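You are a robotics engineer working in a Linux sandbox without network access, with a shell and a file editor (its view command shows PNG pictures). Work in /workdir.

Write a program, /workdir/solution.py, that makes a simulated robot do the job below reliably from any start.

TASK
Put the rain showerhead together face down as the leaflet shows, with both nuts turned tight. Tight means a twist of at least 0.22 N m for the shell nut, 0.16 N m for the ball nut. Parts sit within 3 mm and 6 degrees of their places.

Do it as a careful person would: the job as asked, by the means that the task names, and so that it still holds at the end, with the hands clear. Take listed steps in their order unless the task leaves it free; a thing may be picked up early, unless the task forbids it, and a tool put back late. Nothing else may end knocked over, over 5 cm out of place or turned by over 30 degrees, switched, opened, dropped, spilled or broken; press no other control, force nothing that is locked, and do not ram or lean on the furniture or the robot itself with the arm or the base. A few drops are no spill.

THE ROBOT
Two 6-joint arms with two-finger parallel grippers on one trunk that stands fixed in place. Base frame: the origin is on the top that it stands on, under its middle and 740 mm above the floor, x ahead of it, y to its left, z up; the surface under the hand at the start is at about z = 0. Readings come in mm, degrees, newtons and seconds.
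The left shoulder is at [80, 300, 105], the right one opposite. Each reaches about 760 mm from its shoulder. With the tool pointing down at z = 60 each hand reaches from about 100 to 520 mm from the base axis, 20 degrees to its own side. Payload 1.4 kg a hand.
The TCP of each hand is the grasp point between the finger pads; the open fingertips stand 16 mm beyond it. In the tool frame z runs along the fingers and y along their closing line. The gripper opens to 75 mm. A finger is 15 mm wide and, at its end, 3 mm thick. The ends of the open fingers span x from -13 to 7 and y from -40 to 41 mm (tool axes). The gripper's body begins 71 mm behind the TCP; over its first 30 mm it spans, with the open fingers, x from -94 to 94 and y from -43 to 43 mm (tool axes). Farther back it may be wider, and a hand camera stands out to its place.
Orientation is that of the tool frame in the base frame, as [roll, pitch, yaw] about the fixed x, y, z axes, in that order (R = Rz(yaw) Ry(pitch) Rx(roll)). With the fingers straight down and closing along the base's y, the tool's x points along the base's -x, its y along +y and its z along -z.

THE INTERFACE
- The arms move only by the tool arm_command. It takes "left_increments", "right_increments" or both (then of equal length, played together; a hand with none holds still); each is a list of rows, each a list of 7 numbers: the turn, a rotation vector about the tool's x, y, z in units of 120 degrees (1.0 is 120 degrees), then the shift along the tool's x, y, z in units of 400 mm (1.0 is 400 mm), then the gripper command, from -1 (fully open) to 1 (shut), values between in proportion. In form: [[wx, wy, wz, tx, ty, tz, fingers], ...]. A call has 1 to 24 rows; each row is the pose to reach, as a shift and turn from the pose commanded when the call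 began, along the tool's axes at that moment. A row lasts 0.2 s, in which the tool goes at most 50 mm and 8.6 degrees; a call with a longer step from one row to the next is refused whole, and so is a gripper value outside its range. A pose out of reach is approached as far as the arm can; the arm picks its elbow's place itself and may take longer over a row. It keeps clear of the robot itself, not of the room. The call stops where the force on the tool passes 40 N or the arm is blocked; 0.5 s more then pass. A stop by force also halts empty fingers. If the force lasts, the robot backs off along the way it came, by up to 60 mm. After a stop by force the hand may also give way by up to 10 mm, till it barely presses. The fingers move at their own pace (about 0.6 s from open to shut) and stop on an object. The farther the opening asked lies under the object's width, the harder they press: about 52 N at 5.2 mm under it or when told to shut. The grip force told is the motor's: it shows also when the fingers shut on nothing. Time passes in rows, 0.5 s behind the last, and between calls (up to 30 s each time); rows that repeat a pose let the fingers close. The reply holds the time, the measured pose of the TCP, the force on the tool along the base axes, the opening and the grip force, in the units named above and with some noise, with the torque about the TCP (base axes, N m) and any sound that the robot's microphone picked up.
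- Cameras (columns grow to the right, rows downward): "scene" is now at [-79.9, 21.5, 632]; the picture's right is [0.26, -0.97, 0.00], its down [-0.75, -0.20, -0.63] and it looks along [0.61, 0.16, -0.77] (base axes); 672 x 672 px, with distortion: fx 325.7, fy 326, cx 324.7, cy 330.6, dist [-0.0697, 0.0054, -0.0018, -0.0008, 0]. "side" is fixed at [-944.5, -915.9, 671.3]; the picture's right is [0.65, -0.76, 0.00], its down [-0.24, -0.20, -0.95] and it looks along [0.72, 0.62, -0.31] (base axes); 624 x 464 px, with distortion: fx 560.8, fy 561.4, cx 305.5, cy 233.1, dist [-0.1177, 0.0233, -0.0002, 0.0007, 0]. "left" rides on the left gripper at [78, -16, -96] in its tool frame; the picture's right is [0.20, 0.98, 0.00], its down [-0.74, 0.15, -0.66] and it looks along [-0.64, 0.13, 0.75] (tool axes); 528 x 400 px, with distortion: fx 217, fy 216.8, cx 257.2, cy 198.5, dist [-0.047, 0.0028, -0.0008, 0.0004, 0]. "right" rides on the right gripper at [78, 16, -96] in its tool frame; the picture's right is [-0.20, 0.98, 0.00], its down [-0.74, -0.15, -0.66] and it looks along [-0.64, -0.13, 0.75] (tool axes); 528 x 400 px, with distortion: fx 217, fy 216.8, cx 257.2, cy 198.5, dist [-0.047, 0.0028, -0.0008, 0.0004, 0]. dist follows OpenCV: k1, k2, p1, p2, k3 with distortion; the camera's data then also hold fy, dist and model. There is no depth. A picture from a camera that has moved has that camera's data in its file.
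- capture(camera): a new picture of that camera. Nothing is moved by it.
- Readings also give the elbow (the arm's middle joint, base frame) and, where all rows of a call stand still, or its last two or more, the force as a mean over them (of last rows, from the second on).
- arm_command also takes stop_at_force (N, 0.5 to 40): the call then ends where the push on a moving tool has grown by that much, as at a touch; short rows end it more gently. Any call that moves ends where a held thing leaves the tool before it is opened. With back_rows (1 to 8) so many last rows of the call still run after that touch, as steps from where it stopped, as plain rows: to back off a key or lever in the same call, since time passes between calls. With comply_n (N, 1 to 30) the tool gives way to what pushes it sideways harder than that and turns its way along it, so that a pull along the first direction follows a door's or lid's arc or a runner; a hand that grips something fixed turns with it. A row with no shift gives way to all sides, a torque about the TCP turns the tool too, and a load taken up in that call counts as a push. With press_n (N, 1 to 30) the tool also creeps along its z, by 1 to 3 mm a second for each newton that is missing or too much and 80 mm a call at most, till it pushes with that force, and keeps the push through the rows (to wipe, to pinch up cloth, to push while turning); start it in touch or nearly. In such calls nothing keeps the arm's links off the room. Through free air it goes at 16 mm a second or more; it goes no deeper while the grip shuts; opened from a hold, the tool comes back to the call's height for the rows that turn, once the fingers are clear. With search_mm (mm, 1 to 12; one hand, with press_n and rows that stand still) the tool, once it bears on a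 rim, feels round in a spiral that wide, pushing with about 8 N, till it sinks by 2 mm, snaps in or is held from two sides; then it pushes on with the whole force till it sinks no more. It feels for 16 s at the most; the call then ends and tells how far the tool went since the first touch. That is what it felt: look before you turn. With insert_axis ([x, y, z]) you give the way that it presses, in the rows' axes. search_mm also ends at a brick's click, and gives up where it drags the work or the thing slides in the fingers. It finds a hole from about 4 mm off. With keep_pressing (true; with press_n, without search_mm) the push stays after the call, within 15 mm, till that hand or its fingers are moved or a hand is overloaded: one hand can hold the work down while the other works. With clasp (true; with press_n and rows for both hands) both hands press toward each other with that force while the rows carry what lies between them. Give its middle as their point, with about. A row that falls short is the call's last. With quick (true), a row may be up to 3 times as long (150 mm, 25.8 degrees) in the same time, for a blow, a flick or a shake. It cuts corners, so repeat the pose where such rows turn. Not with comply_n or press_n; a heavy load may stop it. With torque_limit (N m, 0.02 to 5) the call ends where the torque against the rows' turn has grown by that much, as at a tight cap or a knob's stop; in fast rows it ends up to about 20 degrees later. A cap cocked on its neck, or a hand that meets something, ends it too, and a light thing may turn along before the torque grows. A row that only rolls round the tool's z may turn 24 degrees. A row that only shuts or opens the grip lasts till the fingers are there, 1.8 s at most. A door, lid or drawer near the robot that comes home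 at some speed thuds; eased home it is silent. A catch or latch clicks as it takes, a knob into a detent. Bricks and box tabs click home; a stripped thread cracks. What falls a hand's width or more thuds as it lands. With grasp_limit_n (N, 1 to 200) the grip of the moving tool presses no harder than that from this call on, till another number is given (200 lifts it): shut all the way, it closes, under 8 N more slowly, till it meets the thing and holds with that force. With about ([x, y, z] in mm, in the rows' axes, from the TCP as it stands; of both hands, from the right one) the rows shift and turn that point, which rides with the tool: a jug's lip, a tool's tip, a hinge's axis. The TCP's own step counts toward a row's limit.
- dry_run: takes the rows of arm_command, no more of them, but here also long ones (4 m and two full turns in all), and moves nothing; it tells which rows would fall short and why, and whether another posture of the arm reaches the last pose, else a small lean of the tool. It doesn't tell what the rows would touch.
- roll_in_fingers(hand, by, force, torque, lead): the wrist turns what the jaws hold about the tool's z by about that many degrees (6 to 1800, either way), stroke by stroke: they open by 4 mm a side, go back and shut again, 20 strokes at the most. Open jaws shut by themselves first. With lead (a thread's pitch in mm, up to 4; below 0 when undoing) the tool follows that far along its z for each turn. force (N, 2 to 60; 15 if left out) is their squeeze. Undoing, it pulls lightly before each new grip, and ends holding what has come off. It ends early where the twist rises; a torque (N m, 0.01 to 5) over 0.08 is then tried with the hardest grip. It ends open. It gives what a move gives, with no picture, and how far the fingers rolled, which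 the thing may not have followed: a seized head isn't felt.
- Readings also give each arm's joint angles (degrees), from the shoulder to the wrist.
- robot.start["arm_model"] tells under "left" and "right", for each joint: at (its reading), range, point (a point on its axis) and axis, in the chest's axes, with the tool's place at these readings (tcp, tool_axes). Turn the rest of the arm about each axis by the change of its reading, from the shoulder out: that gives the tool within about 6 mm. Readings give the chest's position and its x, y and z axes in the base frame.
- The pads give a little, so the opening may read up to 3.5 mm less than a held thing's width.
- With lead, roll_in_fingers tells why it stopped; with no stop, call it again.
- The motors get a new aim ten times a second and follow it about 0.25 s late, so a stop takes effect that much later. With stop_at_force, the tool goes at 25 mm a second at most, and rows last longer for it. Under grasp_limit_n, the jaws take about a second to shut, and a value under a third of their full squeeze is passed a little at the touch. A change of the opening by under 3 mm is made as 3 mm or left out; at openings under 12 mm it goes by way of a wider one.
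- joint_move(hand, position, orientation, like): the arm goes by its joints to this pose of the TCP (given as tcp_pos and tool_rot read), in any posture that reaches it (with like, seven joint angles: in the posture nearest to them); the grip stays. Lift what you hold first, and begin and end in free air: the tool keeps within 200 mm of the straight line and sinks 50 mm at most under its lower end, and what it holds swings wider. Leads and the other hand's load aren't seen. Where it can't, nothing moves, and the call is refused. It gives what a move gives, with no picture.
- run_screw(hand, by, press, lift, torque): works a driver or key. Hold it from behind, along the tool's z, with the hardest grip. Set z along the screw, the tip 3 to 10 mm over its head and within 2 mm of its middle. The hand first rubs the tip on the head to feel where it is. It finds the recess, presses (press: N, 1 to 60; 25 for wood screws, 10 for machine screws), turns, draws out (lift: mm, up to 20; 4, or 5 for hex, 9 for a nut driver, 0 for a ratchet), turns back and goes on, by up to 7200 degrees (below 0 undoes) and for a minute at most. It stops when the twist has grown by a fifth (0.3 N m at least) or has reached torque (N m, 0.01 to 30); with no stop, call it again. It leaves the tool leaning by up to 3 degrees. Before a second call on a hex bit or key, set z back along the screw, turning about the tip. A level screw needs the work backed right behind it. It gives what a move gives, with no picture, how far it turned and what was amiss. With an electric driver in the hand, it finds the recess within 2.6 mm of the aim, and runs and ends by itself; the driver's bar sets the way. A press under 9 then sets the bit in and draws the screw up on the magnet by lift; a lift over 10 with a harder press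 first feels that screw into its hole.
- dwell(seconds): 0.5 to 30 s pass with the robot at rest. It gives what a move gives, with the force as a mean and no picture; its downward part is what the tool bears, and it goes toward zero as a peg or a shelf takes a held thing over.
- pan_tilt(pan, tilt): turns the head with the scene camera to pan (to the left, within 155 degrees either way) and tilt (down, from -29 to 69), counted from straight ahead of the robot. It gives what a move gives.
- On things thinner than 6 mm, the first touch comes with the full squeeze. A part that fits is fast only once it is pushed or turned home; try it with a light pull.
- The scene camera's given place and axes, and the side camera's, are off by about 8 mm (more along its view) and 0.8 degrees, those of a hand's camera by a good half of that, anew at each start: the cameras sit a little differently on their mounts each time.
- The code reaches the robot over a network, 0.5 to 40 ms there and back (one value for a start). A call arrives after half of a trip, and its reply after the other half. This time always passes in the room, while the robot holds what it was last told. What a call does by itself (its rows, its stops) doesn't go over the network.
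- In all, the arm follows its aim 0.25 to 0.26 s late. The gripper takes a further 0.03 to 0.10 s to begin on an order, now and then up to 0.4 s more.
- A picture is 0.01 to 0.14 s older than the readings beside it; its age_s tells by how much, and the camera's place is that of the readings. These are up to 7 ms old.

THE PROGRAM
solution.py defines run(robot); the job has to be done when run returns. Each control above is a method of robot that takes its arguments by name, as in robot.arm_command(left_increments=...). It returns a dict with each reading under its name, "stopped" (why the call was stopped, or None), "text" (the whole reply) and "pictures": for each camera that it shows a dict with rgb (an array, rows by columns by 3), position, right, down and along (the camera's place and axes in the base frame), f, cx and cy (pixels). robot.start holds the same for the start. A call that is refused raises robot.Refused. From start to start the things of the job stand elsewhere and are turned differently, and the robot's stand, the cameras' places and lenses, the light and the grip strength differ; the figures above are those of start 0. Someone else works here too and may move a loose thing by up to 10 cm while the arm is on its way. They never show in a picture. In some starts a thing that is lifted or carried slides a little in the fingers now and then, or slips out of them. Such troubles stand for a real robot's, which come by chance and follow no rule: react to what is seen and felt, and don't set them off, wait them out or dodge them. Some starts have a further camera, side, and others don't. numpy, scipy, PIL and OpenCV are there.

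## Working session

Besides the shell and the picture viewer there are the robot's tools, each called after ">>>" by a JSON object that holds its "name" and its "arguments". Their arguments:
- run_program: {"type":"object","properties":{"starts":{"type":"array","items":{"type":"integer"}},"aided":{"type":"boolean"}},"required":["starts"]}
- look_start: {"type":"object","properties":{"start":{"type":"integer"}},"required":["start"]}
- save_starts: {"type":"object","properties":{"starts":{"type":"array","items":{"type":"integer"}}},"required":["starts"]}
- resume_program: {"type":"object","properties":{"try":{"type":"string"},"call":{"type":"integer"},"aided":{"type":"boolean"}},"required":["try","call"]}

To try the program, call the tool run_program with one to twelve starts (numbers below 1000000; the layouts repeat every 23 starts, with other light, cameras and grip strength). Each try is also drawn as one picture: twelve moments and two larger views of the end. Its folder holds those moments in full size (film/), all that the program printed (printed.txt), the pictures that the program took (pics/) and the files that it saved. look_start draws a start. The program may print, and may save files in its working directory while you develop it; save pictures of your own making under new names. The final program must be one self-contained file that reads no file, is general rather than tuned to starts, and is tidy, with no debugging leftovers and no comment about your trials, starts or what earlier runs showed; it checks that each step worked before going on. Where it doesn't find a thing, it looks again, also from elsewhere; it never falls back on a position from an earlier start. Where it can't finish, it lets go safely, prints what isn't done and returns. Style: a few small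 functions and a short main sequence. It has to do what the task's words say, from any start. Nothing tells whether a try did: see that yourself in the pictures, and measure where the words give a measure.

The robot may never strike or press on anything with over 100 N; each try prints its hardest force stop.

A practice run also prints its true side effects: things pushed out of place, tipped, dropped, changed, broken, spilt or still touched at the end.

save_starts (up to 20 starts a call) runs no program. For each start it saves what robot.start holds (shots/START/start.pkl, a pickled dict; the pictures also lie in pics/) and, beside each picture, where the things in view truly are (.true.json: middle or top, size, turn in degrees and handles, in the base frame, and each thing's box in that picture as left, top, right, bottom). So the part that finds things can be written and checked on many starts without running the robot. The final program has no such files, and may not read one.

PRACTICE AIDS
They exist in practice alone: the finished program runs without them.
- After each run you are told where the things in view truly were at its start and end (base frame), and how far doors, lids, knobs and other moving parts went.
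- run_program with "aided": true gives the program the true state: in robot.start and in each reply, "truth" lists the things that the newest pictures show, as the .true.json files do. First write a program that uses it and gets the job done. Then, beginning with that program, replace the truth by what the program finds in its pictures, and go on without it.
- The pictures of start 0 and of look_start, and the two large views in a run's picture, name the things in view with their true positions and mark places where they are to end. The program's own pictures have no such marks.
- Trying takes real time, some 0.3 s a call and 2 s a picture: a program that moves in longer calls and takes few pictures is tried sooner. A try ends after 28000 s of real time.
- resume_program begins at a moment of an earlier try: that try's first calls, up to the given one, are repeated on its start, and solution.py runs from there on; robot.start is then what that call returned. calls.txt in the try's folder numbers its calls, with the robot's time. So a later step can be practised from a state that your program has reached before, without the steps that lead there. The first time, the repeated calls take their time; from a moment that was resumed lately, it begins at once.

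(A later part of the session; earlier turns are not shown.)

```bash
cd /workdir && cat src/a_geometry.py src/e_arm.py
```

```text
"""Puts the rain showerhead together, face down, in the leaflet's order."""
from collections import namedtuple
from contextlib import suppress
from itertools import product
from types import SimpleNamespace

import cv2
import numpy as np
from scipy import ndimage
from scipy.linalg import block_diag
from scipy.spatial import ConvexHull
from scipy.spatial.transform import Rotation

# ---------------------------------------------------------------- geometry
# Lengths are in mm, angles in degrees, poses are 4 x 4 matrices.

UP = np.array([0.0, 0.0, 1.0])
ANY = 1e3    # a length or an angle so large that it sets no limit


def pose(position=(0, 0, 0), rotation=np.eye(3)):
    T = np.eye(4)
    T[:3, :3], T[:3, 3] = rotation, position
    return T


def turn(vector):
    return cv2.Rodrigues(np.radians(np.asarray(vector, float)))[0]


def turn_vector(rotation):
    return Rotation.from_matrix(rotation).as_rotvec(degrees=True)


def inverse(T):
    return pose(-T[:3, :3].T @ T[:3, 3], T[:3, :3].T)


def apply(T, points):
    return np.asarray(points, float) @ T[:3, :3].T + T[:3, 3]


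def upright(position, yaw=0.0):
    return pose(position, turn([0, 0, yaw]))


def raised(T, height):
    return pose([0, 0, height]) @ T


def nudged(T, change):
    """T shifted by change[:3] and turned by change[3:], both in its own axes."""
    return T @ pose(change[:3], turn(change[3:]))


def difference(A, B):
    """The change that nudges A onto B."""
    D = inverse(A) @ B
    return np.r_[D[:3, 3], turn_vector(D[:3, :3])]


def tilt(T):
    return np.degrees(np.arccos(np.clip(T[2, 2], -1, 1)))


def bearing(vector):
    return np.degrees(np.arctan2(vector[1], vector[0]))


def heading(angle):
    return np.array([np.cos(np.radians(angle)), np.sin(np.radians(angle)), 0.0])


def wrap(angle, period=360.0):
    return (angle + period / 2) % period - period / 2


def norm(v):
    return np.linalg.norm(v, axis=-1)


def unit(v):
    return v / np.maximum(norm(v), 1e-9)[..., None]


# -------------------------------------------------------------- kinematics
# Joints: swing, shoulder, elbow, wrist pitch, wrist yaw, roll. Poses count from the arm's foot.

BASES = {"left": np.array([60.0, 300.0, 0.0]), "right": np.array([60.0, -300.0, 0.0])}
SHOULDER = np.array([20.0, 0.0, 105.0])
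UPPER_ARM = np.array([0.0, 0.0, 264.0])
FOREARM = np.array([-60.0, 0.0, 245.0])
WRIST = np.array([0.0, 0.0, 74.0])
HAND = np.array([44.0, 0.0, 166.3])
JOINT_LOW = np.array([-145.0, -85.0, 3.0, -87.5, -86.0, -117.5])
JOINT_HIGH = np.array([145.0, 115.0, 172.0, 87.5, 86.0, 117.5])


def chain(q):
    """The shoulder, elbow, two wrist points and TCP, and the tool's rotation."""
    swing = turn([0, 0, q[0]])
    points = [swing @ SHOULDER]
    for link, pitch in zip((UPPER_ARM, FOREARM, WRIST), np.cumsum(q[1:4])):
        R = swing @ turn([0, pitch, 0])
        points.append(points[-1] + R @ link)
    R = R @ turn([q[4], 0, 0]) @ turn([0, 0, q[5]])
    return np.array(points + [points[-1] + R @ HAND]), R


def forward(q):
    points, R = chain(q)
    return pose(points[-1], R)


def joints_for(T):
    """Joint angles for a tool pose; beyond reach the elbow comes out under its limit."""
    centre = T[:3, 3] - T[:3, :3] @ HAND
    swing = bearing(centre)
    M = turn([0, 0, -swing]) @ T[:3, :3]
    pitch = np.degrees(np.arctan2(M[0, 2], M[2, 2])) % 360
    yaw = -np.degrees(np.arcsin(np.clip(M[1, 2], -1, 1)))
    roll = np.degrees(np.arctan2(M[1, 0], M[1, 1]))
    x, _, z = turn([0, 0, -swing]) @ centre - turn([0, pitch, 0]) @ WRIST - SHOULDER
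    a, b = norm(UPPER_ARM), norm(FOREARM)
    bend = np.arccos(np.clip((x * x + z * z - a * a - b * b) / (2 * a * b), -1, 1))
    shoulder = np.degrees(np.arctan2(x, z) - np.arctan2(b * np.sin(bend), a + b * np.cos(bend)))
    elbow = np.degrees(bend - np.arctan2(FOREARM[0], FOREARM[2]))
    return np.array([swing, shoulder, elbow, pitch - shoulder - elbow, yaw, roll])


def spare_travel(q):
    return min((q - JOINT_LOW).min(), (JOINT_HIGH - q).min())


def gravity_torques(q):
    """About what the arm's weight puts on each joint, in N m."""
    points, R = chain(np.r_[0, q[1:]])
    centres = np.vstack([(points[:3] + points[1:4]) / 2, points[3] + R @ [10, 0, 70]])
    weights = np.array([0.0128, 0.0098, 0.0059, 0.0088])
    x, y = (centres[3] - points[3])[:2] * weights[3]
    pitching = [weights[k:] @ (centres[k:, 0] - points[k, 0]) for k in range(3)]
    return np.array([0, *pitching, -y * np.cos(np.radians(q[1:4].sum())), R[:, 2] @ [-y, x, 0]])


def pointing(position, facing, lean=0.0):
    """A tool pose with the fingers down, leaning forward along the bearing that its camera faces."""
    return pose(position, turn([0, 0, facing]) @ turn([0, 180 - lean, 0]))
from d_world import *

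# -------------------------------------------------------------------- arms

FRICTION = np.array([0.4, 0.38, 0.55, 0.75, 0.6, 0.6])    # how far a joint trails its aim
BINDING = np.array([0, 0.08, 0.08, 0.5, 0.5, 0.5])        # and how much farther for each N m
STIFFNESS = np.repeat([1.4, 0.175], 3)                    # N m for each degree short of its aim
OFFSET = np.array([0, 0.7, 1.0, 3.5, 2.0, 4.0])           # how far its zero may be out
SAG = np.array([0, 0.04, 0.04, 0.35, 0.7, 0.3])           # how far it gives for each N m
BACKLASH = np.array([0.11, 0.04, 0, 0.05, 0.09, 0.09])
WANDER = np.array([0.08, 0.06, 0.06, 0.1, 0.1, 0.1])      # what these leave unexplained
WRIST_DRAG = 0.26                                         # N m that a pressing hand may lose in rolling
FIXTURES = [(0, 0, 50, 700)] + [(x, y, 72, 150) for x, y, _ in BASES.values()]    # x, y, radius, height


class Trouble(Exception):
    """A step did not work out."""


def camera_pose(data):
    U, _, V = np.linalg.svd(np.array([data["right"], data["down"], data["along"]], float).T)
    return pose(data["position"], U @ V)


def eased(start, end, pace=1.0):
    """A path between two sets of joint angles that starts and ends gently."""
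    distance = norm(forward(end)[:3, 3] - forward(start)[:3, 3])
    count = int(max(distance / 40, np.abs(end - start).max() / 9, norm(difference(forward(start), forward(end))[3:]) / 10) / pace) + 2
    return [start + (end - start) * (1 - np.cos(np.pi * (k + 1) / count)) / 2 for k in range(count)]


def above(T, height):
    """A pose, as counted from the arm's foot, raised by that height; near the shoulder it also moves outward."""
    return pose(height * (UP + heading(bearing(T[:3, 3])) * (norm(T[:2, 3]) < 185) / 4)) @ T


class Arm(Body):
    """An arm; as a body it is the tool frame, where it truly is."""

    def __init__(self, world, robot, hand):
        self.robot, self.hand, self.base = robot, hand, BASES[hand]
        self.inward = -np.sign(self.base[1])
        foot = Body(world, pose(self.base, turn([0.15, -0.9, 0])), [12, 8, 5, 0.3, 0.4, 0.7])
        super().__init__(world, np.eye(4), np.r_[OFFSET, SAG / 2 + 0.02, [0.04] * 6, WANDER], foot)
        self.errors = np.array([np.zeros(6), SAG, -BACKLASH, np.zeros(6)])
        self.lead, self.least_kick = np.array([-FRICTION, FRICTION]), np.array([[1.3, 1.1]] * 2)
        self.q = self.aim = self.angles(robot.start)
        self.side, self.fingers, self.load = np.zeros(6), -1.0, None
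        self.read(robot.start)
        mount = inverse(pose(self.base) @ forward(self.q)) @ camera_pose(robot.start["pictures"][hand])
        self.camera = Body(world, mount, [3.5, 3.5, 7, 0.35, 0.35, 0.35], self)

    def angles(self, reply):
        R = Rotation.from_euler("xyz", reply[self.hand + "_tool_rot"], degrees=True).as_matrix()
        return joints_for(pose(reply[self.hand + "_tcp_pos"] - self.base, R))

    def read(self, reply):
        q = self.angles(reply)
        kept = 0.95 * np.exp(-np.abs(q - self.q) / 15)
        scale = np.ones(len(self.world.spread))
        scale[self.slot][-6:] = kept
        self.world.spread *= np.outer(scale, scale)
        self.errors[3] *= kept
        self.loosen(np.r_[np.zeros(18), WANDER * np.sqrt(1 - kept ** 2)])
        self.side, self.q = self.causes(q)[2], q
        self.gap, self.squeeze = reply[self.hand + "_finger_gap"], reply[self.hand + "_gripper_force"]
        self.adjust(np.zeros(24))

    def causes(self, q):
        return np.array([np.ones(6), gravity_torques(q), np.clip(self.side + (q - self.q) / 0.2, -1, 1), np.ones(6)])

    def true_angles(self, q):
        return q + np.sum(self.errors * self.causes(q), axis=0)

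    def adjust(self, change):
        self.errors += change.reshape(4, 6)
        self.T = forward(self.true_angles(self.q))
        return np.eye(24)

    def freedom(self):
        q = self.true_angles(self.q)
        J = np.array([difference(self.T, forward(q + step)) for step in np.eye(6) * 0.01]).T * 100
        return np.hstack([J * cause for cause in self.causes(self.q)])

    def pose_at(self, q):
        return self.parent.T @ forward(self.true_angles(q))

    def joints_to(self, T):
        wanted = joints_for(inverse(self.parent.T) @ T)
        q = wanted - (self.true_angles(self.q) - self.q)
        return q + wanted - self.true_angles(q)

    def look(self, *parts):
        """Takes a picture and learns from the parts; gives those that were found."""
        self.picture = Picture(self.robot.capture(camera=self.hand)["pictures"][self.hand])
        return self.world.observe(self.picture, self.camera, parts)

    def links(self):
        joints = np.vstack([np.zeros(3), chain(self.q)[0][:4]]) + self.base
        joints = np.vstack([joints, apply(self.pose(), [(-44, 0, -105), (70, 0, -120)])])
        centres = np.linspace(joints[:-1], joints[1:], 8).reshape(-1, 3)
        return Balls(np.c_[centres, np.tile([55, 48, 48, 42, 42, 25], 8)])

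    def room(self, q, gap=None, ignore=()):
        """The least distance from the hand at q, and what it holds, to anything else."""
        balls = gripper_balls(self.gap if gap is None else gap, self.inward)
        if self.load:
            rim = apply(self.load.T, circle(self.load.shape.radius * 0.9, 0)[::2, :3])
            balls = np.vstack([balls, np.c_[rim, np.zeros(len(rim))], np.r_[self.load.T[:3, 3], 0]])
        centres, radii = apply(self.pose_at(q), balls[:, :3]), balls[:, 3]
        posts = FIXTURES[:1]
        for part in self.world.parts:
            if part.known and part not in ignore and not part.hangs_from(self):
                x, y, z = part.position()
                posts += [(x, y, radius, z + height) for radius, height in part.shape.tiers]
        for other in self.world.arms:
            if other is not self and other not in ignore:
                theirs = gripper_balls(other.gap, other.inward)
                posts += [(x, y, radius + 60, 500) for (x, y, _), radius in zip(apply(other.pose(), theirs[:, :3]), theirs[:, 3])]
        posts = np.array(posts)
        beside, over = norm(centres[:, None, :2] - posts[:, :2]) - posts[:, 2], centres[:, 2:] - posts[:, 3]
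        shoulder, elbow = chain(q)[0][:2]
        limbs = apply(self.parent.T, [UP * 30, UP * 70, *np.linspace(shoulder, elbow, 8)])
        to_limbs = (norm(centres[:, None] - limbs).min(1) - 45 - radii)[radii > 0]
        to_table = centres[:, 2] + 25 * (balls[:, 2] > -40)
        to_backdrop = self.world.before_backdrop(centres) + centres[:, 2] / 4
        return min(to_limbs.min(), np.min([np.maximum(beside, over).min(1), to_table, to_backdrop] - radii))

    def clears_body(self, T):
        """Whether the robot lets the hand come down to T, and somewhat nearer to its own foot and to the mast."""
        for post, height in product((self.base, np.zeros(3)), (-3, 20)):
            way = (post - T[:3, 3]) * [1, 1, 0]
            if norm(way) < 220:
                text = self.robot.dry_run(**self.rows([self.joints_to(pose(9 * unit(way) + height * UP) @ T)]))["text"]
                if "robot's body" in text and "no clear posture" in text:
                    return False
        return True

    def rows(self, aims):
        steps = np.array([difference(forward(self.aim), forward(q)) for q in aims])
        return {self.hand + "_increments": np.c_[steps[:, 3:] / 120, steps[:, :3] / 400, [self.fingers] * len(aims)].tolist()}

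    def call(self, control, **arguments):
        try:
            reply = getattr(self.robot, control)(**arguments)
        except self.robot.Refused as refusal:
            self.aim = self.q
            raise Trouble(f"the {self.hand} arm refused: {refusal}") from refusal
        for arm in self.world.arms:
            arm.read(reply)
        return reply

    def set_aim(self, aim):
        """Aims at joint angles outright, whatever the arm was aiming at before."""
        T = pose(self.base) @ forward(aim)
        angles = Rotation.from_matrix(T[:3, :3]).as_euler("xyz", degrees=True)
        self.call("joint_move", hand=self.hand, position=T[:3, 3].tolist(), orientation=angles.tolist())
        self.aim = aim

    def play(self, aims, **options):
        aims = np.clip(aims, JOINT_LOW, JOINT_HIGH)
        for chunk in np.array_split(aims, (len(aims) + 23) // 24):
            reply = self.call("arm_command", **self.rows(chunk), **options)
            self.aim = chunk[-1]
            if reply["stopped"] or "out of reach" in reply["text"]:
                self.set_aim(self.q)
                raise Trouble(f"the {self.hand} arm stopped: {reply['stopped'] or 'out of reach'}")

    def led(self, q, sides):
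        """The aim that takes the joints to q when they come from these sides."""
        return q + self.lead.mean(0) + sides * (np.ptp(self.lead, axis=0) / 2 + BINDING * np.abs(gravity_torques(q)))

    def follow(self, path, free=True):
        """Goes through joint angles, leading each joint by its friction; in free air that is learnt anew."""
        path = np.vstack([self.q, path])
        steps = np.diff(path, axis=0)
        sides = np.sign(steps) * (np.ptp(path, axis=0) > 0.25)
        aims = [self.led(path[0], 0.6 * sides[0]), *map(self.led, path[1:], sides)]
        self.play(aims + aims[-1:], quick=True)
        if free:
            if np.any(np.abs(self.q - path[-1]) > np.repeat([1.3, 2.5], 3)):
                self.set_aim(self.aim)
            if np.any(np.abs(self.q - path[-1]) > np.repeat([3.5, 6.0], 3)):
                self.set_aim(self.q)
                raise Trouble(f"something is in the way of the {self.hand} arm")
            trail = self.aim - self.q - np.outer([-1, 1], BINDING * np.abs(gravity_torques(self.q)))
            moved = self.q - path[-min(len(path), 5)]
            self.lead += 0.3 * (trail - self.lead) * [moved < -0.3, moved > 0.3]
            self.lead = np.clip([np.minimum(self.lead[0], trail[0] + 0.2), np.maximum(self.lead[1], trail[1] - 0.2)], -2, 2)

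    def straight(self, T, pace=12.0, free=True):
        start = self.pose()
        change = difference(start, T)
        count = int(max(norm(change[:3]) / pace, norm(change[3:]) / 6)) + 2
        self.follow([self.joints_to(nudged(start, change * (k + 1) / count)) for k in range(count)], free)

    def lifted(self, q, height):
        """Joint angles with the TCP at least that high: straight above, or else by leaning back."""
        T = forward(q)
        rise = height - T[2, 3]
        if rise < 5:
            return q
        higher = joints_for(above(T, rise))
        if spare_travel(higher) > 3 and higher[2] > 25:
            return higher
        return self.lifted(q - [0, 4, 0, 1, 0, 0], height)

    def drawn_in(self, q, reach):
        """Joint angles with the hand drawn in to about that reach, to swing round."""
        T = forward(q)
        ways = np.arange(norm(T[:2, 3]) - reach, 45, -20)
        nearer = [joints_for(pose(-heading(bearing(T[:3, 3])) * way) @ T) for way in ways]
        return next((each for each in nearer if each[2] < 145), q)

    def travel(self, T):
        """Goes to T over or round whatever is in the way."""
        goal = self.joints_to(T)
        needed = min(18, self.room(self.q) - 2, self.room(goal) - 2)
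        hanging = self.position()[2] - self.load.position()[2] if self.load else TIP[2]
        far, swings = norm((T - self.pose())[:2, 3]) > 50, abs(goal[0] - self.q[0]) > 12
        reaches = (345 if swings else ANY, 290) if far else [ANY]
        for height, reach in product((0, 52, 75, 100, 125, 150, 175)[int(far):], reaches):
            high = [self.lifted(q, height + hanging) for q in (self.q, goal)]
            stops = [self.q, high[0], *[self.drawn_in(q, reach) for q in high], high[1], goal]
            legs = [(a, b) for a, b in zip(stops, stops[1:]) if a is not b]
            if all(self.room(q) >= needed for a, b in legs for q in np.linspace(a, b, 2 * len(eased(a, b)))):
                break
        self.follow([q for a, b in legs for q in eased(a, b, 0.6 if self.load else 1)])

    def wrist_correction(self, T, point):
        """The turns of shoulder, wrist pitch and wrist yaw that take a point of the tool to where T has it."""
        here = apply(self.pose(), point)
        q = self.true_angles(self.q)
        J = np.array([apply(self.parent.T @ forward(q + 0.1 * np.eye(6)[j]), point) - here for j in (1, 3, 4)]).T * 10
        turns = np.linalg.solve(J, apply(T, point) - here)
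        return turns, turns * norm(J.T)

    def poise(self, T, point, height, tolerance):
        """Waits that high over T, so that the shoulder alone brings the point down on its place."""
        for attempt in range(14):
            turns, misses = self.wrist_correction(T, point)
            goal = self.pose_at(self.joints_to(T) - [0, height * turns[0] / misses[0], 0, 0, 0, 0])
            askew = np.abs(difference(self.pose(), goal)[3:]).max()
            if misses[0] < 2 or attempt < 4 and (askew > 1.5 or abs(misses[0] - height) > 3 or norm(misses[1:]) > 5):
                self.straight(goal)
            elif np.abs(misses[1:]).max() > tolerance:
                self.nudge(np.clip(turns[1:], -0.8, 0.8) * (np.abs(misses[1:]) > 0.7 * tolerance))
            else:
                break

    def nudge(self, turns):
        """Pitches and yaws the wrist a little. A joint can't creep, so it gets a short kick."""
        start, still, sides = self.pose(), self.led(self.q, 0), np.sign(turns)
        which = (sides > 0).astype(int), [0, 1]
        kick = np.r_[0, 0, 0, sides * self.least_kick[which] + 2.3 * turns, 0]
        self.play([still, still + kick, still], quick=True)
        short = (turns + self.wrist_correction(start, TIP)[0][1:]) * sides
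        self.least_kick[which] = np.clip(self.least_kick[which] + np.clip(1.5 * short, -0.3, 0.3), 0.5, 2.5)

    def height_over(self, T, point):
        return (apply(self.pose(), point) - apply(T, point))[2]

    def dip(self, T, point, beyond=0.0):
        """Lowers the shoulder till the point is as low as T has it, or beyond; gives the height left."""
        turns, misses = self.wrist_correction(raised(T, -beyond), point)
        self.follow([self.q + [0, turns[0] * share, 0, 0, 0, 0] for share in (0.4, 0.75, 1)], free=not beyond)
        return self.height_over(T, point)

    def rise(self, height):
        """Goes up, as far as it can, till the TCP is that high."""
        for lift in np.arange(height - self.position()[2], 3, -5):
            T = pose(self.base) @ above(pose(-self.base) @ self.pose(), lift)
            if spare_travel(self.joints_to(T)) > 0:
                return self.straight(T)

    def pressing(self, q, point, force):
        """How far the aim has to lie beyond q for a point of the tool to press down with that force."""
        heights = [apply(self.pose_at(q + step), point)[2] for step in np.eye(7, 6)]
        return -force * np.degrees(np.subtract(heights[:6], heights[6])) / 1000 / STIFFNESS

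    def bear_down(self, path, force):
        """Goes through joint angles while the fingertips press down with that force."""
        aims = [self.led(q, sides) + self.pressing(q, TIP, force) for q, sides in zip(path[1:], np.sign(np.diff(path, axis=0)))]
        self.play(aims + aims[-1:], quick=True)

    def relax(self):
        self.play(np.linspace(self.aim, self.led(self.q, 0), 4)[1:], quick=True)

    def press(self, T, point, force):
        """Presses down toward T and eases off; gives the height left."""
        q = self.joints_to(T)
        self.play(np.linspace(self.aim, self.led(q, 0) + self.pressing(q, point, force), 6)[[1, 2, 3, 4, 5, 5]], quick=True)
        left = self.height_over(T, point)
        self.relax()
        return left

    def open(self, gap=75.0):
        self.fingers = 1 - min(gap, 75) / 37.5
        self.play([self.aim] * 2, grasp_limit_n=200)

    def shut(self, force):
        self.fingers = 1.0
        self.play([self.aim] * 3, grasp_limit_n=force)


def rest(arm):
    facing = -5 * arm.inward
    T = pointing(arm.base + heading(facing) * 190 + UP * 140, facing, 10)
    if norm(T[:3, 3] - arm.position()) > 20:
        arm.travel(T)
```

```bash
cd /workdir && cat src/b_shapes.py src/c_vision.py src/d_world.py
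```

```text
from a_geometry import *

# ------------------------------------------------------------------ shapes
# A mark is a short piece of something visible: its point, its direction and its look.

EDGE, BRIGHT_LINE, DARK_LINE = 0, 1, 2


def circle(radius, z, look=EDGE, centre=(0, 0, 0), span=360):
    count = int(min(radius * span / 180 + 10, 60))
    a = np.radians((np.arange(count) + 0.5) / count * span - span / 2)
    points = np.c_[radius * np.cos(a), radius * np.sin(a), z + 0 * a] + centre
    return np.c_[points, -np.sin(a), np.cos(a), 0 * a, look + 0 * a]


def stroke(start, end, count, look=EDGE):
    start, end = np.array([start, end], float)
    points = start + np.outer((np.arange(count) + 0.5) / count, end - start)
    return np.c_[points, np.tile([*unit(end - start), look], (count, 1))]


def dot(radius, angle, z):
    point = heading(angle) * radius + UP * z
    return np.vstack([stroke(point - axis, point + axis, 1, DARK_LINE) for axis in np.eye(3)[:2]])


def mirrored(*marks):
    return np.vstack([np.vstack(marks) * [1, side, 1, 1, side, 1, 1] for side in (1, -1)])


def sixfold(*marks):
    m = np.vstack(marks)
    turns = [turn([0, 0, 60 * k]) for k in range(6)]
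    return np.vstack([np.c_[m[:, :3] @ R, m[:, 3:6] @ R, m[:, 6]] for R in turns])


class Block:
    """A convex solid."""

    def __init__(self, corners):
        self.corners = np.array(corners, float)
        self.planes = np.unique(ConvexHull(self.corners).equations.round(4), axis=0)

    def hides(self, points, eye, margin=2.0):
        near, far = (p @ self.planes[:, :3].T + self.planes[:, 3] - margin for p in (points, eye))
        crossing = near / (near - far + 1e-9)
        enters = np.where(near > far, crossing, 0).max(1, initial=0)
        return enters < np.where(near > far, 1, crossing).min(1, initial=1)


class Balls:
    """A solid made of balls (x, y, z, radius)."""

    def __init__(self, balls):
        self.balls = balls

    def hides(self, points, eye):
        balls = self.balls[norm(self.balls[:, :3] - eye) > 190]
        centres, rays = balls[:, :3] - eye, unit(points - eye)
        along = np.clip(rays @ centres.T, 0, norm(points - eye)[:, None])
        return np.any(norm(along[..., None] * rays[:, None] - centres) < balls[:, 3], axis=1)


class Shape:
    """A turned part, from its profile of (radius, height), with the origin under its middle.

    Its marks are the profile's corners unless others are given; fine ones show only from near by.
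    """

    def __init__(self, profile, colour=None, marks=None, extra=(), fine=(), slab=None, period=0):
        self.profile = np.array(profile, float)
        self.colour, self.fine, self.slab, self.period = colour, fine, slab, period
        corners = [circle(r, z) for r, z in profile if r > 0]
        self.marks = np.vstack([*(marks or corners), *extra])
        self.radius = max(norm(self.marks[:, :2]).max(), self.profile[:, 0].max())
        self.height = self.profile[:, 1].max()
        self.tiers = [(self.radius, min(self.height, 13)), *[(r, z) for r, z in profile if z > 13]]
        self.middle = UP * self.height / 2
        self.extent = np.hypot(self.radius, self.height / 2)
        section = np.zeros((320, 320), np.uint8)
        cv2.fillPoly(section, [np.int32(self.profile * 4 + [0, 4])], 1)
        self.section = cv2.erode(section, np.ones((3, 3))) > 0
        steps = np.diff(self.profile, axis=0)
        self.walls = np.array([[*(start + step * (k + 0.5) / count), *unit(step[::-1] * [1, -1])]
                               for start, step in zip(self.profile, steps)
                               for count in [int(norm(step) / 3.14) + 1] for k in range(count)])
        self.points = self.surface()

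    def hides(self, points, eye):
        hidden = self.slab.hides(points, eye, -0.3) if self.slab else np.zeros(len(points), bool)
        rays = unit(eye - points)
        along = np.sum((self.middle - points) * rays, axis=1)
        half = np.sqrt(np.maximum(self.extent ** 2 + along ** 2 - norm(self.middle - points) ** 2, 0))
        near = (half > 0) & (along + half > 0)
        steps = np.linspace(np.maximum(along - half, 0.7), along + half, int(self.extent * 0.6) + 12).T[near]
        x, y, z = np.moveaxis(points[near, None] + steps[..., None] * rays[near, None], 2, 0)
        cells = np.clip([z * 4 + 4.5, np.sqrt(x * x + y * y) * 4 + 0.5], 0, 319).astype(int)
        hidden[near] |= self.section[tuple(cells)].any(1)
        return hidden

    def outline(self, eye):
        """The marks, and the lines along which the outer walls turn away from the eye."""
        r, z, out, up = self.walls[self.walls[:, 2] > 0.1].T
        cosine = (out * r + up * (z - eye[2])) / (out * norm(eye[:2]) + 1e-9)
        marks = [self.marks, *(self.fine if norm(eye) < 220 else ())]
        for side in (1, -1):
            a = np.arctan2(eye[1], eye[0]) + side * np.arccos(np.clip(cosine, -1, 1))
            points = np.c_[r * np.cos(a), r * np.sin(a), z]
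            along = unit(np.cross(np.c_[out * np.cos(a), out * np.sin(a), up], points - eye))
            marks.append(np.c_[points, along, EDGE + 0 * a][np.abs(cosine) < 1])
        return np.vstack(marks)

    def surface(self):
        points = np.vstack([circle(r, z)[::3, :3] for r, z in self.walls[:, :2]])
        if self.slab:
            top = self.slab.corners[self.slab.corners[:, 2] > 0]
            points = np.vstack([points[::3], top * [0.5, 0.5, 1], top * [0.85, 0.85, 1]])
        return points[::len(points) // 120 + 1]


def ring(inner, outer, bottom, top, colour):
    return Shape([(inner, bottom), (outer, bottom), (outer, top), (inner, top)], colour)


def face_plate(covered=False):
    rows = [(35, 11), (46, 17), (56, 7), (56, 20), (65, 10), (65, 21)]
    sector = sixfold(mirrored(*[dot(r, angle, 3.3) for r, angle in rows]), dot(46, 0, 3.3), dot(65, 0, 3.3),
                     stroke(heading(30) * 30 + UP * 8.6, heading(30) * 68 + UP * 8.6, 6, BRIGHT_LINE))
    face = [sector, circle(73.7, 12.9, BRIGHT_LINE), circle(26.3, 8.9, BRIGHT_LINE), circle(13, 3.3), circle(13, 46.1)]
    profile = [(0, 0), (75, 0), (75, 13), (72, 13), (72, 3), (13, 3), (13, 76), (10, 76), (10, 70), (0, 70)]
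    return Shape(profile, marks=[circle(12.5, 75.6), circle(10.1, 75.5)], extra=face * (not covered), period=60 * (not covered))


def nozzle_pad():
    """The origin is under the boss and x points to the plate's rim."""
    inner, outer = np.array([-19.8, 13.4, 0]), np.array([13, 32.5, 0])
    marks = [circle(3.8, 19.5)]
    for z in (0.8, 8.4):
        arc = circle(70, z, centre=(-47.7, 0, 0), span=54)[::2]
        marks += [arc, mirrored(stroke(inner + UP * z, outer + UP * z, 9),
                                stroke(inner + UP * z, inner * [1, 0, 0] + UP * z, 3))]
    plan = np.vstack([arc[:, :3] * [1, 1, 0], inner, outer, inner * [1, -1, 0], outer * [1, -1, 0]])
    slab = Block(np.vstack([plan + UP * 0.8, plan + UP * 8.4]))
    return Shape([(3, 8), (6.2, 8), (6.2, 18), (3.8, 19.5)], "blue", marks, slab=slab, period=360)


def spreader_disc():
    holes = sixfold(circle(7.9, 4.3, centre=(48, 0, 0)))
    profile = [(13.5, 1.4), (69.0, 1.4), (69.0, 4.0), (19.8, 4.0), (19.8, 14.1), (13.5, 14.1)]
    return Shape(profile, "white", extra=[holes], period=60)


def back_shell():
    dome = [(21 + 54 * k, 23.4 - (23.4 - 5.0) * k ** 2.6) for k in np.linspace(1, 0, 19)]
    profile = [(72, 0), (75, 0), *dome, (21, 34.3), (13.3, 34.3), (13.3, 20)]
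    return Shape(profile, marks=[circle(75.1, 5.0), circle(21, 23.4), circle(21, 34.3), circle(13.3, 34.3)])


def flow_limiter():
    groove = [circle(6.1, 11.6), circle(3.0, 11.6)]
    return Shape([(0, 0.5), (8.9, 0.5), (8.9, 11.2), (0, 11.2)], "green", fine=groove)


def ball_joint():
    ball = [(12.3 * np.sin(a), 8.3 - 12.3 * np.cos(a)) for a in np.radians(np.arange(48, 141, 13))]
    profile = [(0, 0), *ball, (8, 20.6), (10.2, 20.6), (10.2, 38), (7.0, 38.6), (7.0, 30), (0, 30)]
    return Shape(profile, marks=[circle(10.2, 20.6), circle(9.7, 38.6), circle(7.0, 38.6)])


def ball_nut():
    profile = [(14, 0), (17.4, 0), (17.4, 31), (11.0, 31.8), (11.0, 29), (14, 29)]
    return Shape(profile, marks=[circle(17.4, -0.2), circle(17.3, 30.9), circle(11.0, 31.8)])


SHAPES = {
    "face plate": face_plate(),
    "jet ring": ring(13.6, 23.9, 0.4, 8.3, "black"),
    "nozzle pad": nozzle_pad(),
    "spreader disc": spreader_disc(),
    "stem seal": ring(13.5, 18.9, 0.7, 7.6, "red"),
    "back shell": back_shell(),
    "shell nut": ring(13.4, 20.9, 0.5, 10.3, "brass"),
    "flow limiter": flow_limiter(),
    "ball seat": ring(9.4, 12.8, 0.3, 9.2, "yellow"),
    "ball joint": ball_joint(),
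    "ball nut": ball_nut(),
    "inlet strainer": Shape([(0, 0.6), (6.3, 0.6), (6.3, 7.9), (9.5, 7.9), (9.5, 15.3), (6.0, 15.3), (0, 15.3)], "orange"),
}
# The plate's ribs hide what lies lower between them, and its inner rim drowns the edges next to it.
RIBS = Shape([(13, 0), (72, 0), (72, 9), (28, 9), (28, 16), (24.2, 14.5), (24.2, 9), (13, 9)])

# The gripper in the tool frame; a finger's y counts from its inner face.
FINGER = np.array([(x, y, z) for z, back, front, thick in
                   [(16, -5, 6, 3), (6, -16, 6, 4), (-42, -55, 7, 20), (-64, -94, 7, 22)]
                   for x in (back, front) for y in (0, thick)])
FINGERS = {side: Block(FINGER * [1, side, 1]) for side in (1, -1)}
FINGER_EDGES = np.vstack([stroke((5.7, 3.5, 12.3), (6.1, 7.6, -12), 10), stroke((6.1, 7.6, -12), (6.4, 14.9, -30), 8),
                          stroke((-16.5, 0.6, 6), (-33.6, 0.6, -20), 10), stroke((5.7, 1.3, 15.6), (5.7, 2.3, 15.6), 3)])
PALM = Block([(x, y, z) for x in (-85, -5) for y in (-45, 45) for z in (-55, -90)])
TIP = np.array([0.0, 0.0, 16.0])


def gripper_balls(gap, camera_side):
    """Balls (x, y, z, radius) that cover the fingers, the palm, the wrist and the camera."""
    finger = [(0, 2, 11, 5), (-4, 3, 0, 9), (-3, 5, -16, 10), (-20, 5, -16, 10), (-6, 9, -35, 14),
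              (-35, 2, -21, 3), (-43, 2, -31, 3), (-52, 2, -42, 3),
              (-32, 9, -35, 14), (-6, 10, -55, 15), (-32, 10, -55, 15), (-58, 10, -55, 15), (-82, 10, -66, 15)]
    fingers = [(x, side * (y + gap / 2), z, r) for x, y, z, r in finger for side in (1, -1)]
    return np.array(fingers + [(-44, 0, -100, 45), (-44, 0, -160, 45), (15, 0, -120, 15), (45, 0, -115, 18),
                               (87, 16 * camera_side, -106, 23)])
from b_shapes import *

# ---------------------------------------------------------------- pictures

HUES = {"red": (3, 11), "orange": (21, 10), "brass": (37, 12), "yellow": (44, 12),
        "green": (122, 35), "blue": (203, 25)}


def sample(image, pixels, how=cv2.INTER_LINEAR):
    flat = np.float32(pixels).reshape(len(pixels), -1, 2)
    values = cv2.remap(image, flat, None, how, borderMode=cv2.BORDER_REPLICATE)
    return values.reshape(pixels.shape[:-1] + image.shape[2:])


def ramp(value, low, high):
    return np.clip((value - low) / (high - low), 0, 1)


class Picture:
    """A camera picture with the grey of the table made neutral, and its edge directions."""

    def __init__(self, data):
        self.focal = np.array([data["f"], data.get("fy", data["f"])])
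        self.centre = np.array([data["cx"], data["cy"]])
        self.lens = np.array(data.get("dist", [0.0] * 5), float)
        rgb = np.float32(data["rgb"])
        self.size = np.array(rgb.shape[1::-1])
        some = cv2.resize(rgb, (48, 48), interpolation=cv2.INTER_AREA).reshape(-1, 3) + 1
        dark = some[some.sum(1) <= np.median(some.sum(1))]
        self.rgb = rgb / np.median(dark / dark.mean(1, keepdims=True), axis=0)
        self.level = np.median(dark.max(1))
        self.soft = cv2.GaussianBlur(self.rgb, (0, 0), 0.8)
        dx, dy = (cv2.Sobel(self.soft, -1, *order, scale=1 / 8) for order in ((1, 0), (0, 1)))
        tensor = [cv2.transform(product, np.full((1, 3), 1 / 3)) for product in (dx * dx, dy * dy, dx * dy)]
        xx, yy, xy = (cv2.GaussianBlur(t, (0, 0), 0.7) for t in tensor)
        self.grain = max(np.sqrt(np.percentile((xx + yy)[::4, ::4], 35)), 0.3)
        self.slope = np.sqrt(xx + yy)
        self.directions = np.dstack([xx - yy, 2 * xy]) / (xx + yy + (3 * self.grain) ** 2)[..., None]

    def project(self, points):
        x, y = np.clip(points[:, :2] / np.maximum(points[:, 2:], 1), -1.8, 1.8).T
        k1, k2, p1, p2, k3 = self.lens
        s = x * x + y * y
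        radial = 1 + s * (k1 + s * (k2 + s * k3)) + 2 * (p1 * y + p2 * x)
        return np.c_[x * radial + p2 * s, y * radial + p1 * s] * self.focal + self.centre

    def ray(self, pixel):
        flat = ((pixel - self.centre) / self.focal).reshape(1, 1, 2)
        return unit(np.r_[cv2.undistortPoints(flat, np.eye(3), self.lens).ravel(), 1])

    def shows(self, points, border=4):
        pixels = self.project(points)
        return (points[:, 2] > 20) & np.all((pixels > border) & (pixels < self.size - border), axis=1)

    def marks(self, T, marks):
        """Where marks appear, and the direction across them."""
        pixels = self.project(apply(T, marks[:, :3]))
        along = unit(self.project(apply(T, marks[:, :3] + 0.1 * marks[:, 3:6])) - pixels)
        return pixels, along[:, ::-1] * [1, -1]

    def likeness(self, colour, pixels):
        """From 0 to 1: how well the picture has this colour at rows of pixels."""
        hue, saturation, value = cv2.split(cv2.cvtColor(sample(self.soft, pixels), cv2.COLOR_RGB2HSV))
        if colour == "white":
            return ramp(value / self.level, 1.6, 2.3) * ramp(saturation, 0.4, 0.25)
        if colour == "black":
            return ramp(value / self.level, 1.8, 1.3) * ramp(saturation, 0.45, 0.3)
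        middle, width = HUES[colour]
        return ramp(np.abs(wrap(hue - middle)), 1.5 * width, 0.7 * width) * ramp(saturation, 0.15, 0.3)

    def offsets(self, pixels, across, looks, reach):
        """For each mark: how far across it the best match lies, and how clear that is."""
        steps = np.arange(-6.5, 6.6, 0.5)
        line = pixels[:, None] + steps[:, None] * across[:, None]
        beside = (across[:, ::-1] * [1, -1])[:, None] * 0.8
        strip = sum(sample(self.rgb, line + k * beside, cv2.INTER_CUBIC) for k in (-1, 0, 1)) / 3
        slope = norm(ndimage.gaussian_filter1d(strip, 1.3, axis=1, order=1)) * 2 / np.sqrt(3)
        grey = strip.mean(2)
        ridge = ndimage.gaussian_filter1d(grey, 1.6, axis=1) - ndimage.gaussian_filter1d(grey, 3.5, axis=1)
        response = np.choose(looks.astype(int)[:, None], [slope, ridge, -ridge])[:, 3:-3]
        before, here, after = response[:, :-2], response[:, 1:-1], response[:, 2:]
        peaks = np.maximum(here, 0) * (here >= before) * (here > after)
        best = np.arange(len(pixels)), (peaks * np.exp(-(steps[4:-4] / reach) ** 2)).argmax(1)
        between = (after - before)[best] / np.maximum((2 * here - before - after)[best], 1e-6) / 4
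        clarity = peaks[best] ** 2 / (peaks[best] ** 2 + (4 * self.grain) ** 2)
        return steps[4:-4][best[1]] + np.clip(between, -0.25, 0.25), clarity

    def agreement(self, T, marks):
        """The share of the marks that the picture shows where T has them."""
        offsets, clarity = self.offsets(*self.marks(T, marks), marks[:, 6], 1.5)
        return np.mean(clarity * (np.abs(offsets) < 0.8))

    def slide(self, T, marks, spread, colour=None, surface=()):
        """T moved across the picture, within its spread, to where the marks match best; and their score."""
        middle = marks[:, :3].mean(0, keepdims=True)
        centre = apply(T, middle)
        pixel = self.project(centre)[0]
        moves = np.array([self.project(apply(nudged(T, d), middle))[0] - pixel for d in np.eye(6)])
        spread = moves.T @ spread @ moves + np.eye(2)
        wide, high = np.minimum(3.5 * np.sqrt(np.diag(spread)), 45).astype(int)
        shifts = np.mgrid[-wide:wide + 1, -high:high + 1].reshape(2, -1).T
        distance = np.sum(shifts @ np.linalg.inv(spread) * shifts, axis=1)
        keep = (distance < 13) & ((shifts.sum(1) % 2 == 0) | (len(shifts) < 600))
        shifts, distance = shifts[keep], distance[keep]
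        lines = marks[marks[:, 6] != DARK_LINE]
        pixels, across = self.marks(T, lines[::len(lines) // 120 + 1] if len(lines) else marks)
        x, y = across.T
        found = sample(self.directions, pixels[:, None] + shifts)
        score = np.einsum("msk,mk->s", found, np.c_[x * x - y * y, 2 * x * y]) / len(pixels)
        if colour and len(surface):
            score += 0.6 * (self.likeness(colour, self.project(apply(T, surface))[:, None] + shifts).mean(0) - 1)
        best = np.argmax(score - 0.012 * distance)
        return pose(self.ray(pixel + shifts[best]) * norm(centre) - centre[0]) @ T, score[best]

    def refine(self, T, marks, expected, spread):
        """Fits T to the marks' matches. Gives it with what they tell of it, and the share that agrees."""
        prior = np.linalg.inv(spread + np.diag([0.3] * 3 + [0.1] * 3))
        for reach in (3.0, 2.5, 2.0, 1.5, 1.5, None):
            pixels, across = self.marks(T, marks)
            offsets, clarity = self.offsets(pixels, across, marks[:, 6], reach or 1.5)
            shifted = [self.project(apply(T, marks[:, :3] + axis)) - pixels for axis in np.eye(3) * 0.1]
            pull = np.einsum("amk,mk->ma", shifted, across) * 10
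            slopes = np.c_[pull, np.radians(np.cross(marks[:, :3], pull))]
            weights = clarity / (1 + (offsets / (0.33 * (reach or 1.5))) ** 2)
            weighted = slopes.T * weights / (0.3 ** 2 * (1 + weights.sum() / 20))
            information, tug = weighted @ slopes, weighted @ offsets
            if reach:
                T = nudged(T, np.linalg.solve(information + prior, tug + prior @ difference(T, expected)))
        change = difference(expected, T)
        return SimpleNamespace(T=T, information=information, tug=tug, marks=marks, surprise=change @ prior @ change,
                               agreement=np.mean(clarity * (np.abs(offsets) < 0.8)))
from c_vision import *

# ------------------------------------------------- what is known, and how well
# One Kalman filter holds the arms' errors, the cameras' mounts and the parts' poses.

CELL = 3.0
TABLE = np.moveaxis(np.mgrid[-90:930:CELL, -870:990:CELL, 0:1][..., 0], 0, 2)


def carried(T):
    """Takes a small shift and turn from T's own axes to those of its parent."""
    R = T[:3, :3]
    A = np.kron(np.eye(2), R)
    A[:3, 3:] = np.radians(np.cross(T[:3, 3], R.T).T)
    return A


class Body:
    """Something whose pose T is counted from its parent: the room, a hand or the plate."""

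    def __init__(self, world, T, sigmas, parent=None):
        self.world, self.T, self.parent = world, T, parent
        self.slot = world.add(self, sigmas)

    def pose(self):
        return self.parent.pose() @ self.T if self.parent else self.T

    def position(self):
        return self.pose()[:3, 3]

    def hangs_from(self, other):
        return self.parent is other or bool(self.parent and self.parent.hangs_from(other))

    def adjust(self, change):
        """Corrects the pose; gives how its unknowns are counted from there."""
        step = nudged(np.eye(4), change)
        self.T = self.T @ step
        return carried(inverse(step))

    def freedom(self):
        return np.eye(6)

    def motions(self):
        """How the body moves in the room with each unknown of the filter."""
        J = self.parent.motions() if self.parent else np.zeros((6, len(self.world.spread)))
        J[:, self.slot] += carried(self.pose()) @ self.freedom()
        return J

    def seen_from(self, other=None):
        """Its pose as counted from another body, and how that changes with each unknown."""
        T, J = self.pose(), self.motions()
        if other is None:
            return T, carried(inverse(T)) @ J
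        return inverse(other.pose()) @ T, carried(inverse(T)) @ (J - other.motions())

    def loosen(self, sigmas):
        self.world.spread[self.slot, self.slot] += np.diag(np.square(sigmas))

    def loosen_along(self, change):
        self.world.spread[self.slot, self.slot] += np.outer(change, change)

    def reset(self, T, sigmas, parent=None):
        self.T, self.parent = T, parent
        self.world.spread[self.slot] = self.world.spread[:, self.slot] = 0
        self.loosen(sigmas)

    def attach(self, parent):
        F = np.eye(len(self.world.spread))
        self.T, F[self.slot] = self.seen_from(parent)
        self.parent, self.world.spread = parent, F @ self.world.spread @ F.T

    def assume(self, other, T, sigmas):
        """Takes in that the body is at T from the other, within sigmas along and about its own axes."""
        self.world.learn(self, other, T, np.diag(np.asarray(sigmas, float) ** -2))


class Part(Body):
    def __init__(self, world, name):
        super().__init__(world, np.eye(4), np.zeros(6))
        self.name, self.shape, self.known, self.squash = name, SHAPES[name], False, 0.0

    def forget(self):
        self.known, self.squash = False, 0.0
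        self.reset(self.pose(), np.zeros(6))

    def squashed(self, marks):
        """The marks as the fingers, which close along y, press them out of shape."""
        across = self.T[1, :3]
        return marks - np.outer((marks[:, :3] - self.shape.middle) @ across * self.squash, np.r_[across, 0, 0, 0, 0])


class World:
    def __init__(self):
        self.bodies, self.spread = [], np.zeros((0, 0))
        self.arms, self.done, self.doubts, self.failed_grasps = [], [], [], []
        self.parts = [Part(self, name) for name in SHAPES for _ in range(6 if name == "nozzle pad" else 1)]
        self.plate, self.head, self.table = self.parts[0], None, None
        self.backdrop = 1000 - TABLE[..., 0]

    def before_backdrop(self, places):
        """How far places lie in front of the foot of the leaflet and the wall."""
        cells = np.moveaxis((places - TABLE[0, 0])[..., :2] / CELL + 0.5, -1, 0).astype(int)
        return self.backdrop.flat[np.ravel_multi_index(cells, self.backdrop.shape, mode="clip")]

    def assembly(self):
        return [self.plate] + [part for part in self.parts if part.parent is self.plate]

    def missing(self):
        return [part for part in self.parts if not part.known]

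    def add(self, body, sigmas):
        self.bodies.append(body)
        self.spread = block_diag(self.spread, np.diag(np.square(sigmas)))
        return slice(len(self.spread) - len(sigmas), len(self.spread))

    def learn(self, body, other, T, information, tug=0):
        """Takes in that the body was found at T as counted from the other."""
        done = np.zeros(len(self.spread))
        for rounds_left in (2, 1, 0):
            expected, H = body.seen_from(other)
            gain = self.spread @ H.T @ np.linalg.inv(np.eye(6) + information @ H @ self.spread @ H.T)
            change = gain @ (information @ (difference(expected, T) + H @ done) + tug) - done
            settled = np.abs(change).max() < 0.7 or not rounds_left
            spread = self.spread - settled * gain @ information @ (H @ self.spread)
            F = block_diag(*[each.adjust(change[each.slot]) for each in self.bodies])
            self.spread, done = F @ (spread + spread.T) @ F.T / 2, F @ (done + change)
            if settled:
                break

    def solids(self):
        solids = [(part.pose(), part.shape) for part in self.parts if part.known]
        for arm in self.arms:
            solids += [(arm.pose() @ pose([0, side * arm.gap / 2, 0]), FINGERS[side]) for side in FINGERS]
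            solids += [(arm.pose(), PALM), (np.eye(4), arm.links())]
        return solids

    def in_sight(self, points, eye, screens=()):
        free = np.ones(len(points), bool)
        for T, solid in [*self.solids(), *screens]:
            if free.any():
                free[free] = ~solid.hides(*(apply(inverse(T), p) for p in (points[free], eye)))
        return free

    def showing(self, picture, camera, part, T):
        """The marks and the surface points that show of a part at T from the camera."""
        marks, points = part.shape.outline(inverse(T)[:3, 3]), part.shape.points
        screens = [(self.plate.pose(), RIBS)] * (self.plate.known and part is not self.plate)
        both = apply(T, np.vstack([marks[:, :3], points]))
        free = picture.shows(both) & self.in_sight(apply(camera.pose(), both), camera.position(), screens)
        return part.squashed(marks[free[:len(marks)]]), points[free[len(marks):]]

    def match(self, picture, camera, part, guesses=((0,) * 6,)):
        """Fits the part to the picture near where it is expected; None if too little of it shows."""
        expected, H = part.seen_from(camera)
        spread, shape, tries = H @ self.spread @ H.T, part.shape, []
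        if not picture.shows(apply(expected, [shape.middle]), -shape.radius / 2)[0]:
            return None
        for T in [nudged(expected, guess) for guess in guesses]:
            marks, surface = self.showing(picture, camera, part, T)
            if len(marks) >= 14:
                tries.append((*picture.slide(T, marks, spread, shape.colour, surface), marks, surface))
        if not tries:
            return None
        T, _, marks, surface = max(tries, key=lambda each: each[1])
        found = picture.refine(T, marks, expected, spread)
        if shape.period == 60 and spread[5, 5] > 25:
            T = max((found.T @ upright(0, yaw) for yaw in np.arange(-30, 30, 1.2)), key=lambda T: picture.agreement(T, shape.marks))
            turned = self.showing(picture, camera, part, T)[0]
            found = picture.refine(T, turned, expected, spread) if len(turned) >= 14 else found
        depth = np.r_[inverse(found.T)[:3, 3] * (0.002 + part.squash / 5), 0, 0, 0]
        blur = np.eye(6) + found.information @ np.outer(depth, depth)
        found.information, found.tug = np.linalg.solve(blur, found.information), np.linalg.solve(blur, found.tug)
        found.colour = 1.0
        if shape.colour and len(surface):
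            found.colour = picture.likeness(shape.colour, picture.project(apply(found.T, surface))[None]).mean()
        needed = 0.4 + 0.02 * min(np.sqrt(np.trace(spread[:3, :3])), 6)
        found.good = found.agreement > needed and found.colour > 0.5 and found.surprise < 25
        return found

    def observe(self, picture, camera, parts, guesses=((0,) * 6,)):
        """Learns from each of the parts that the picture shows where expected, and gives those."""
        seen = []
        for part in parts:
            found = self.match(picture, camera, part, guesses)
            if found and found.good:
                self.learn(part, camera, found.T, found.information, found.tug)
                seen.append(part)
        return seen
```

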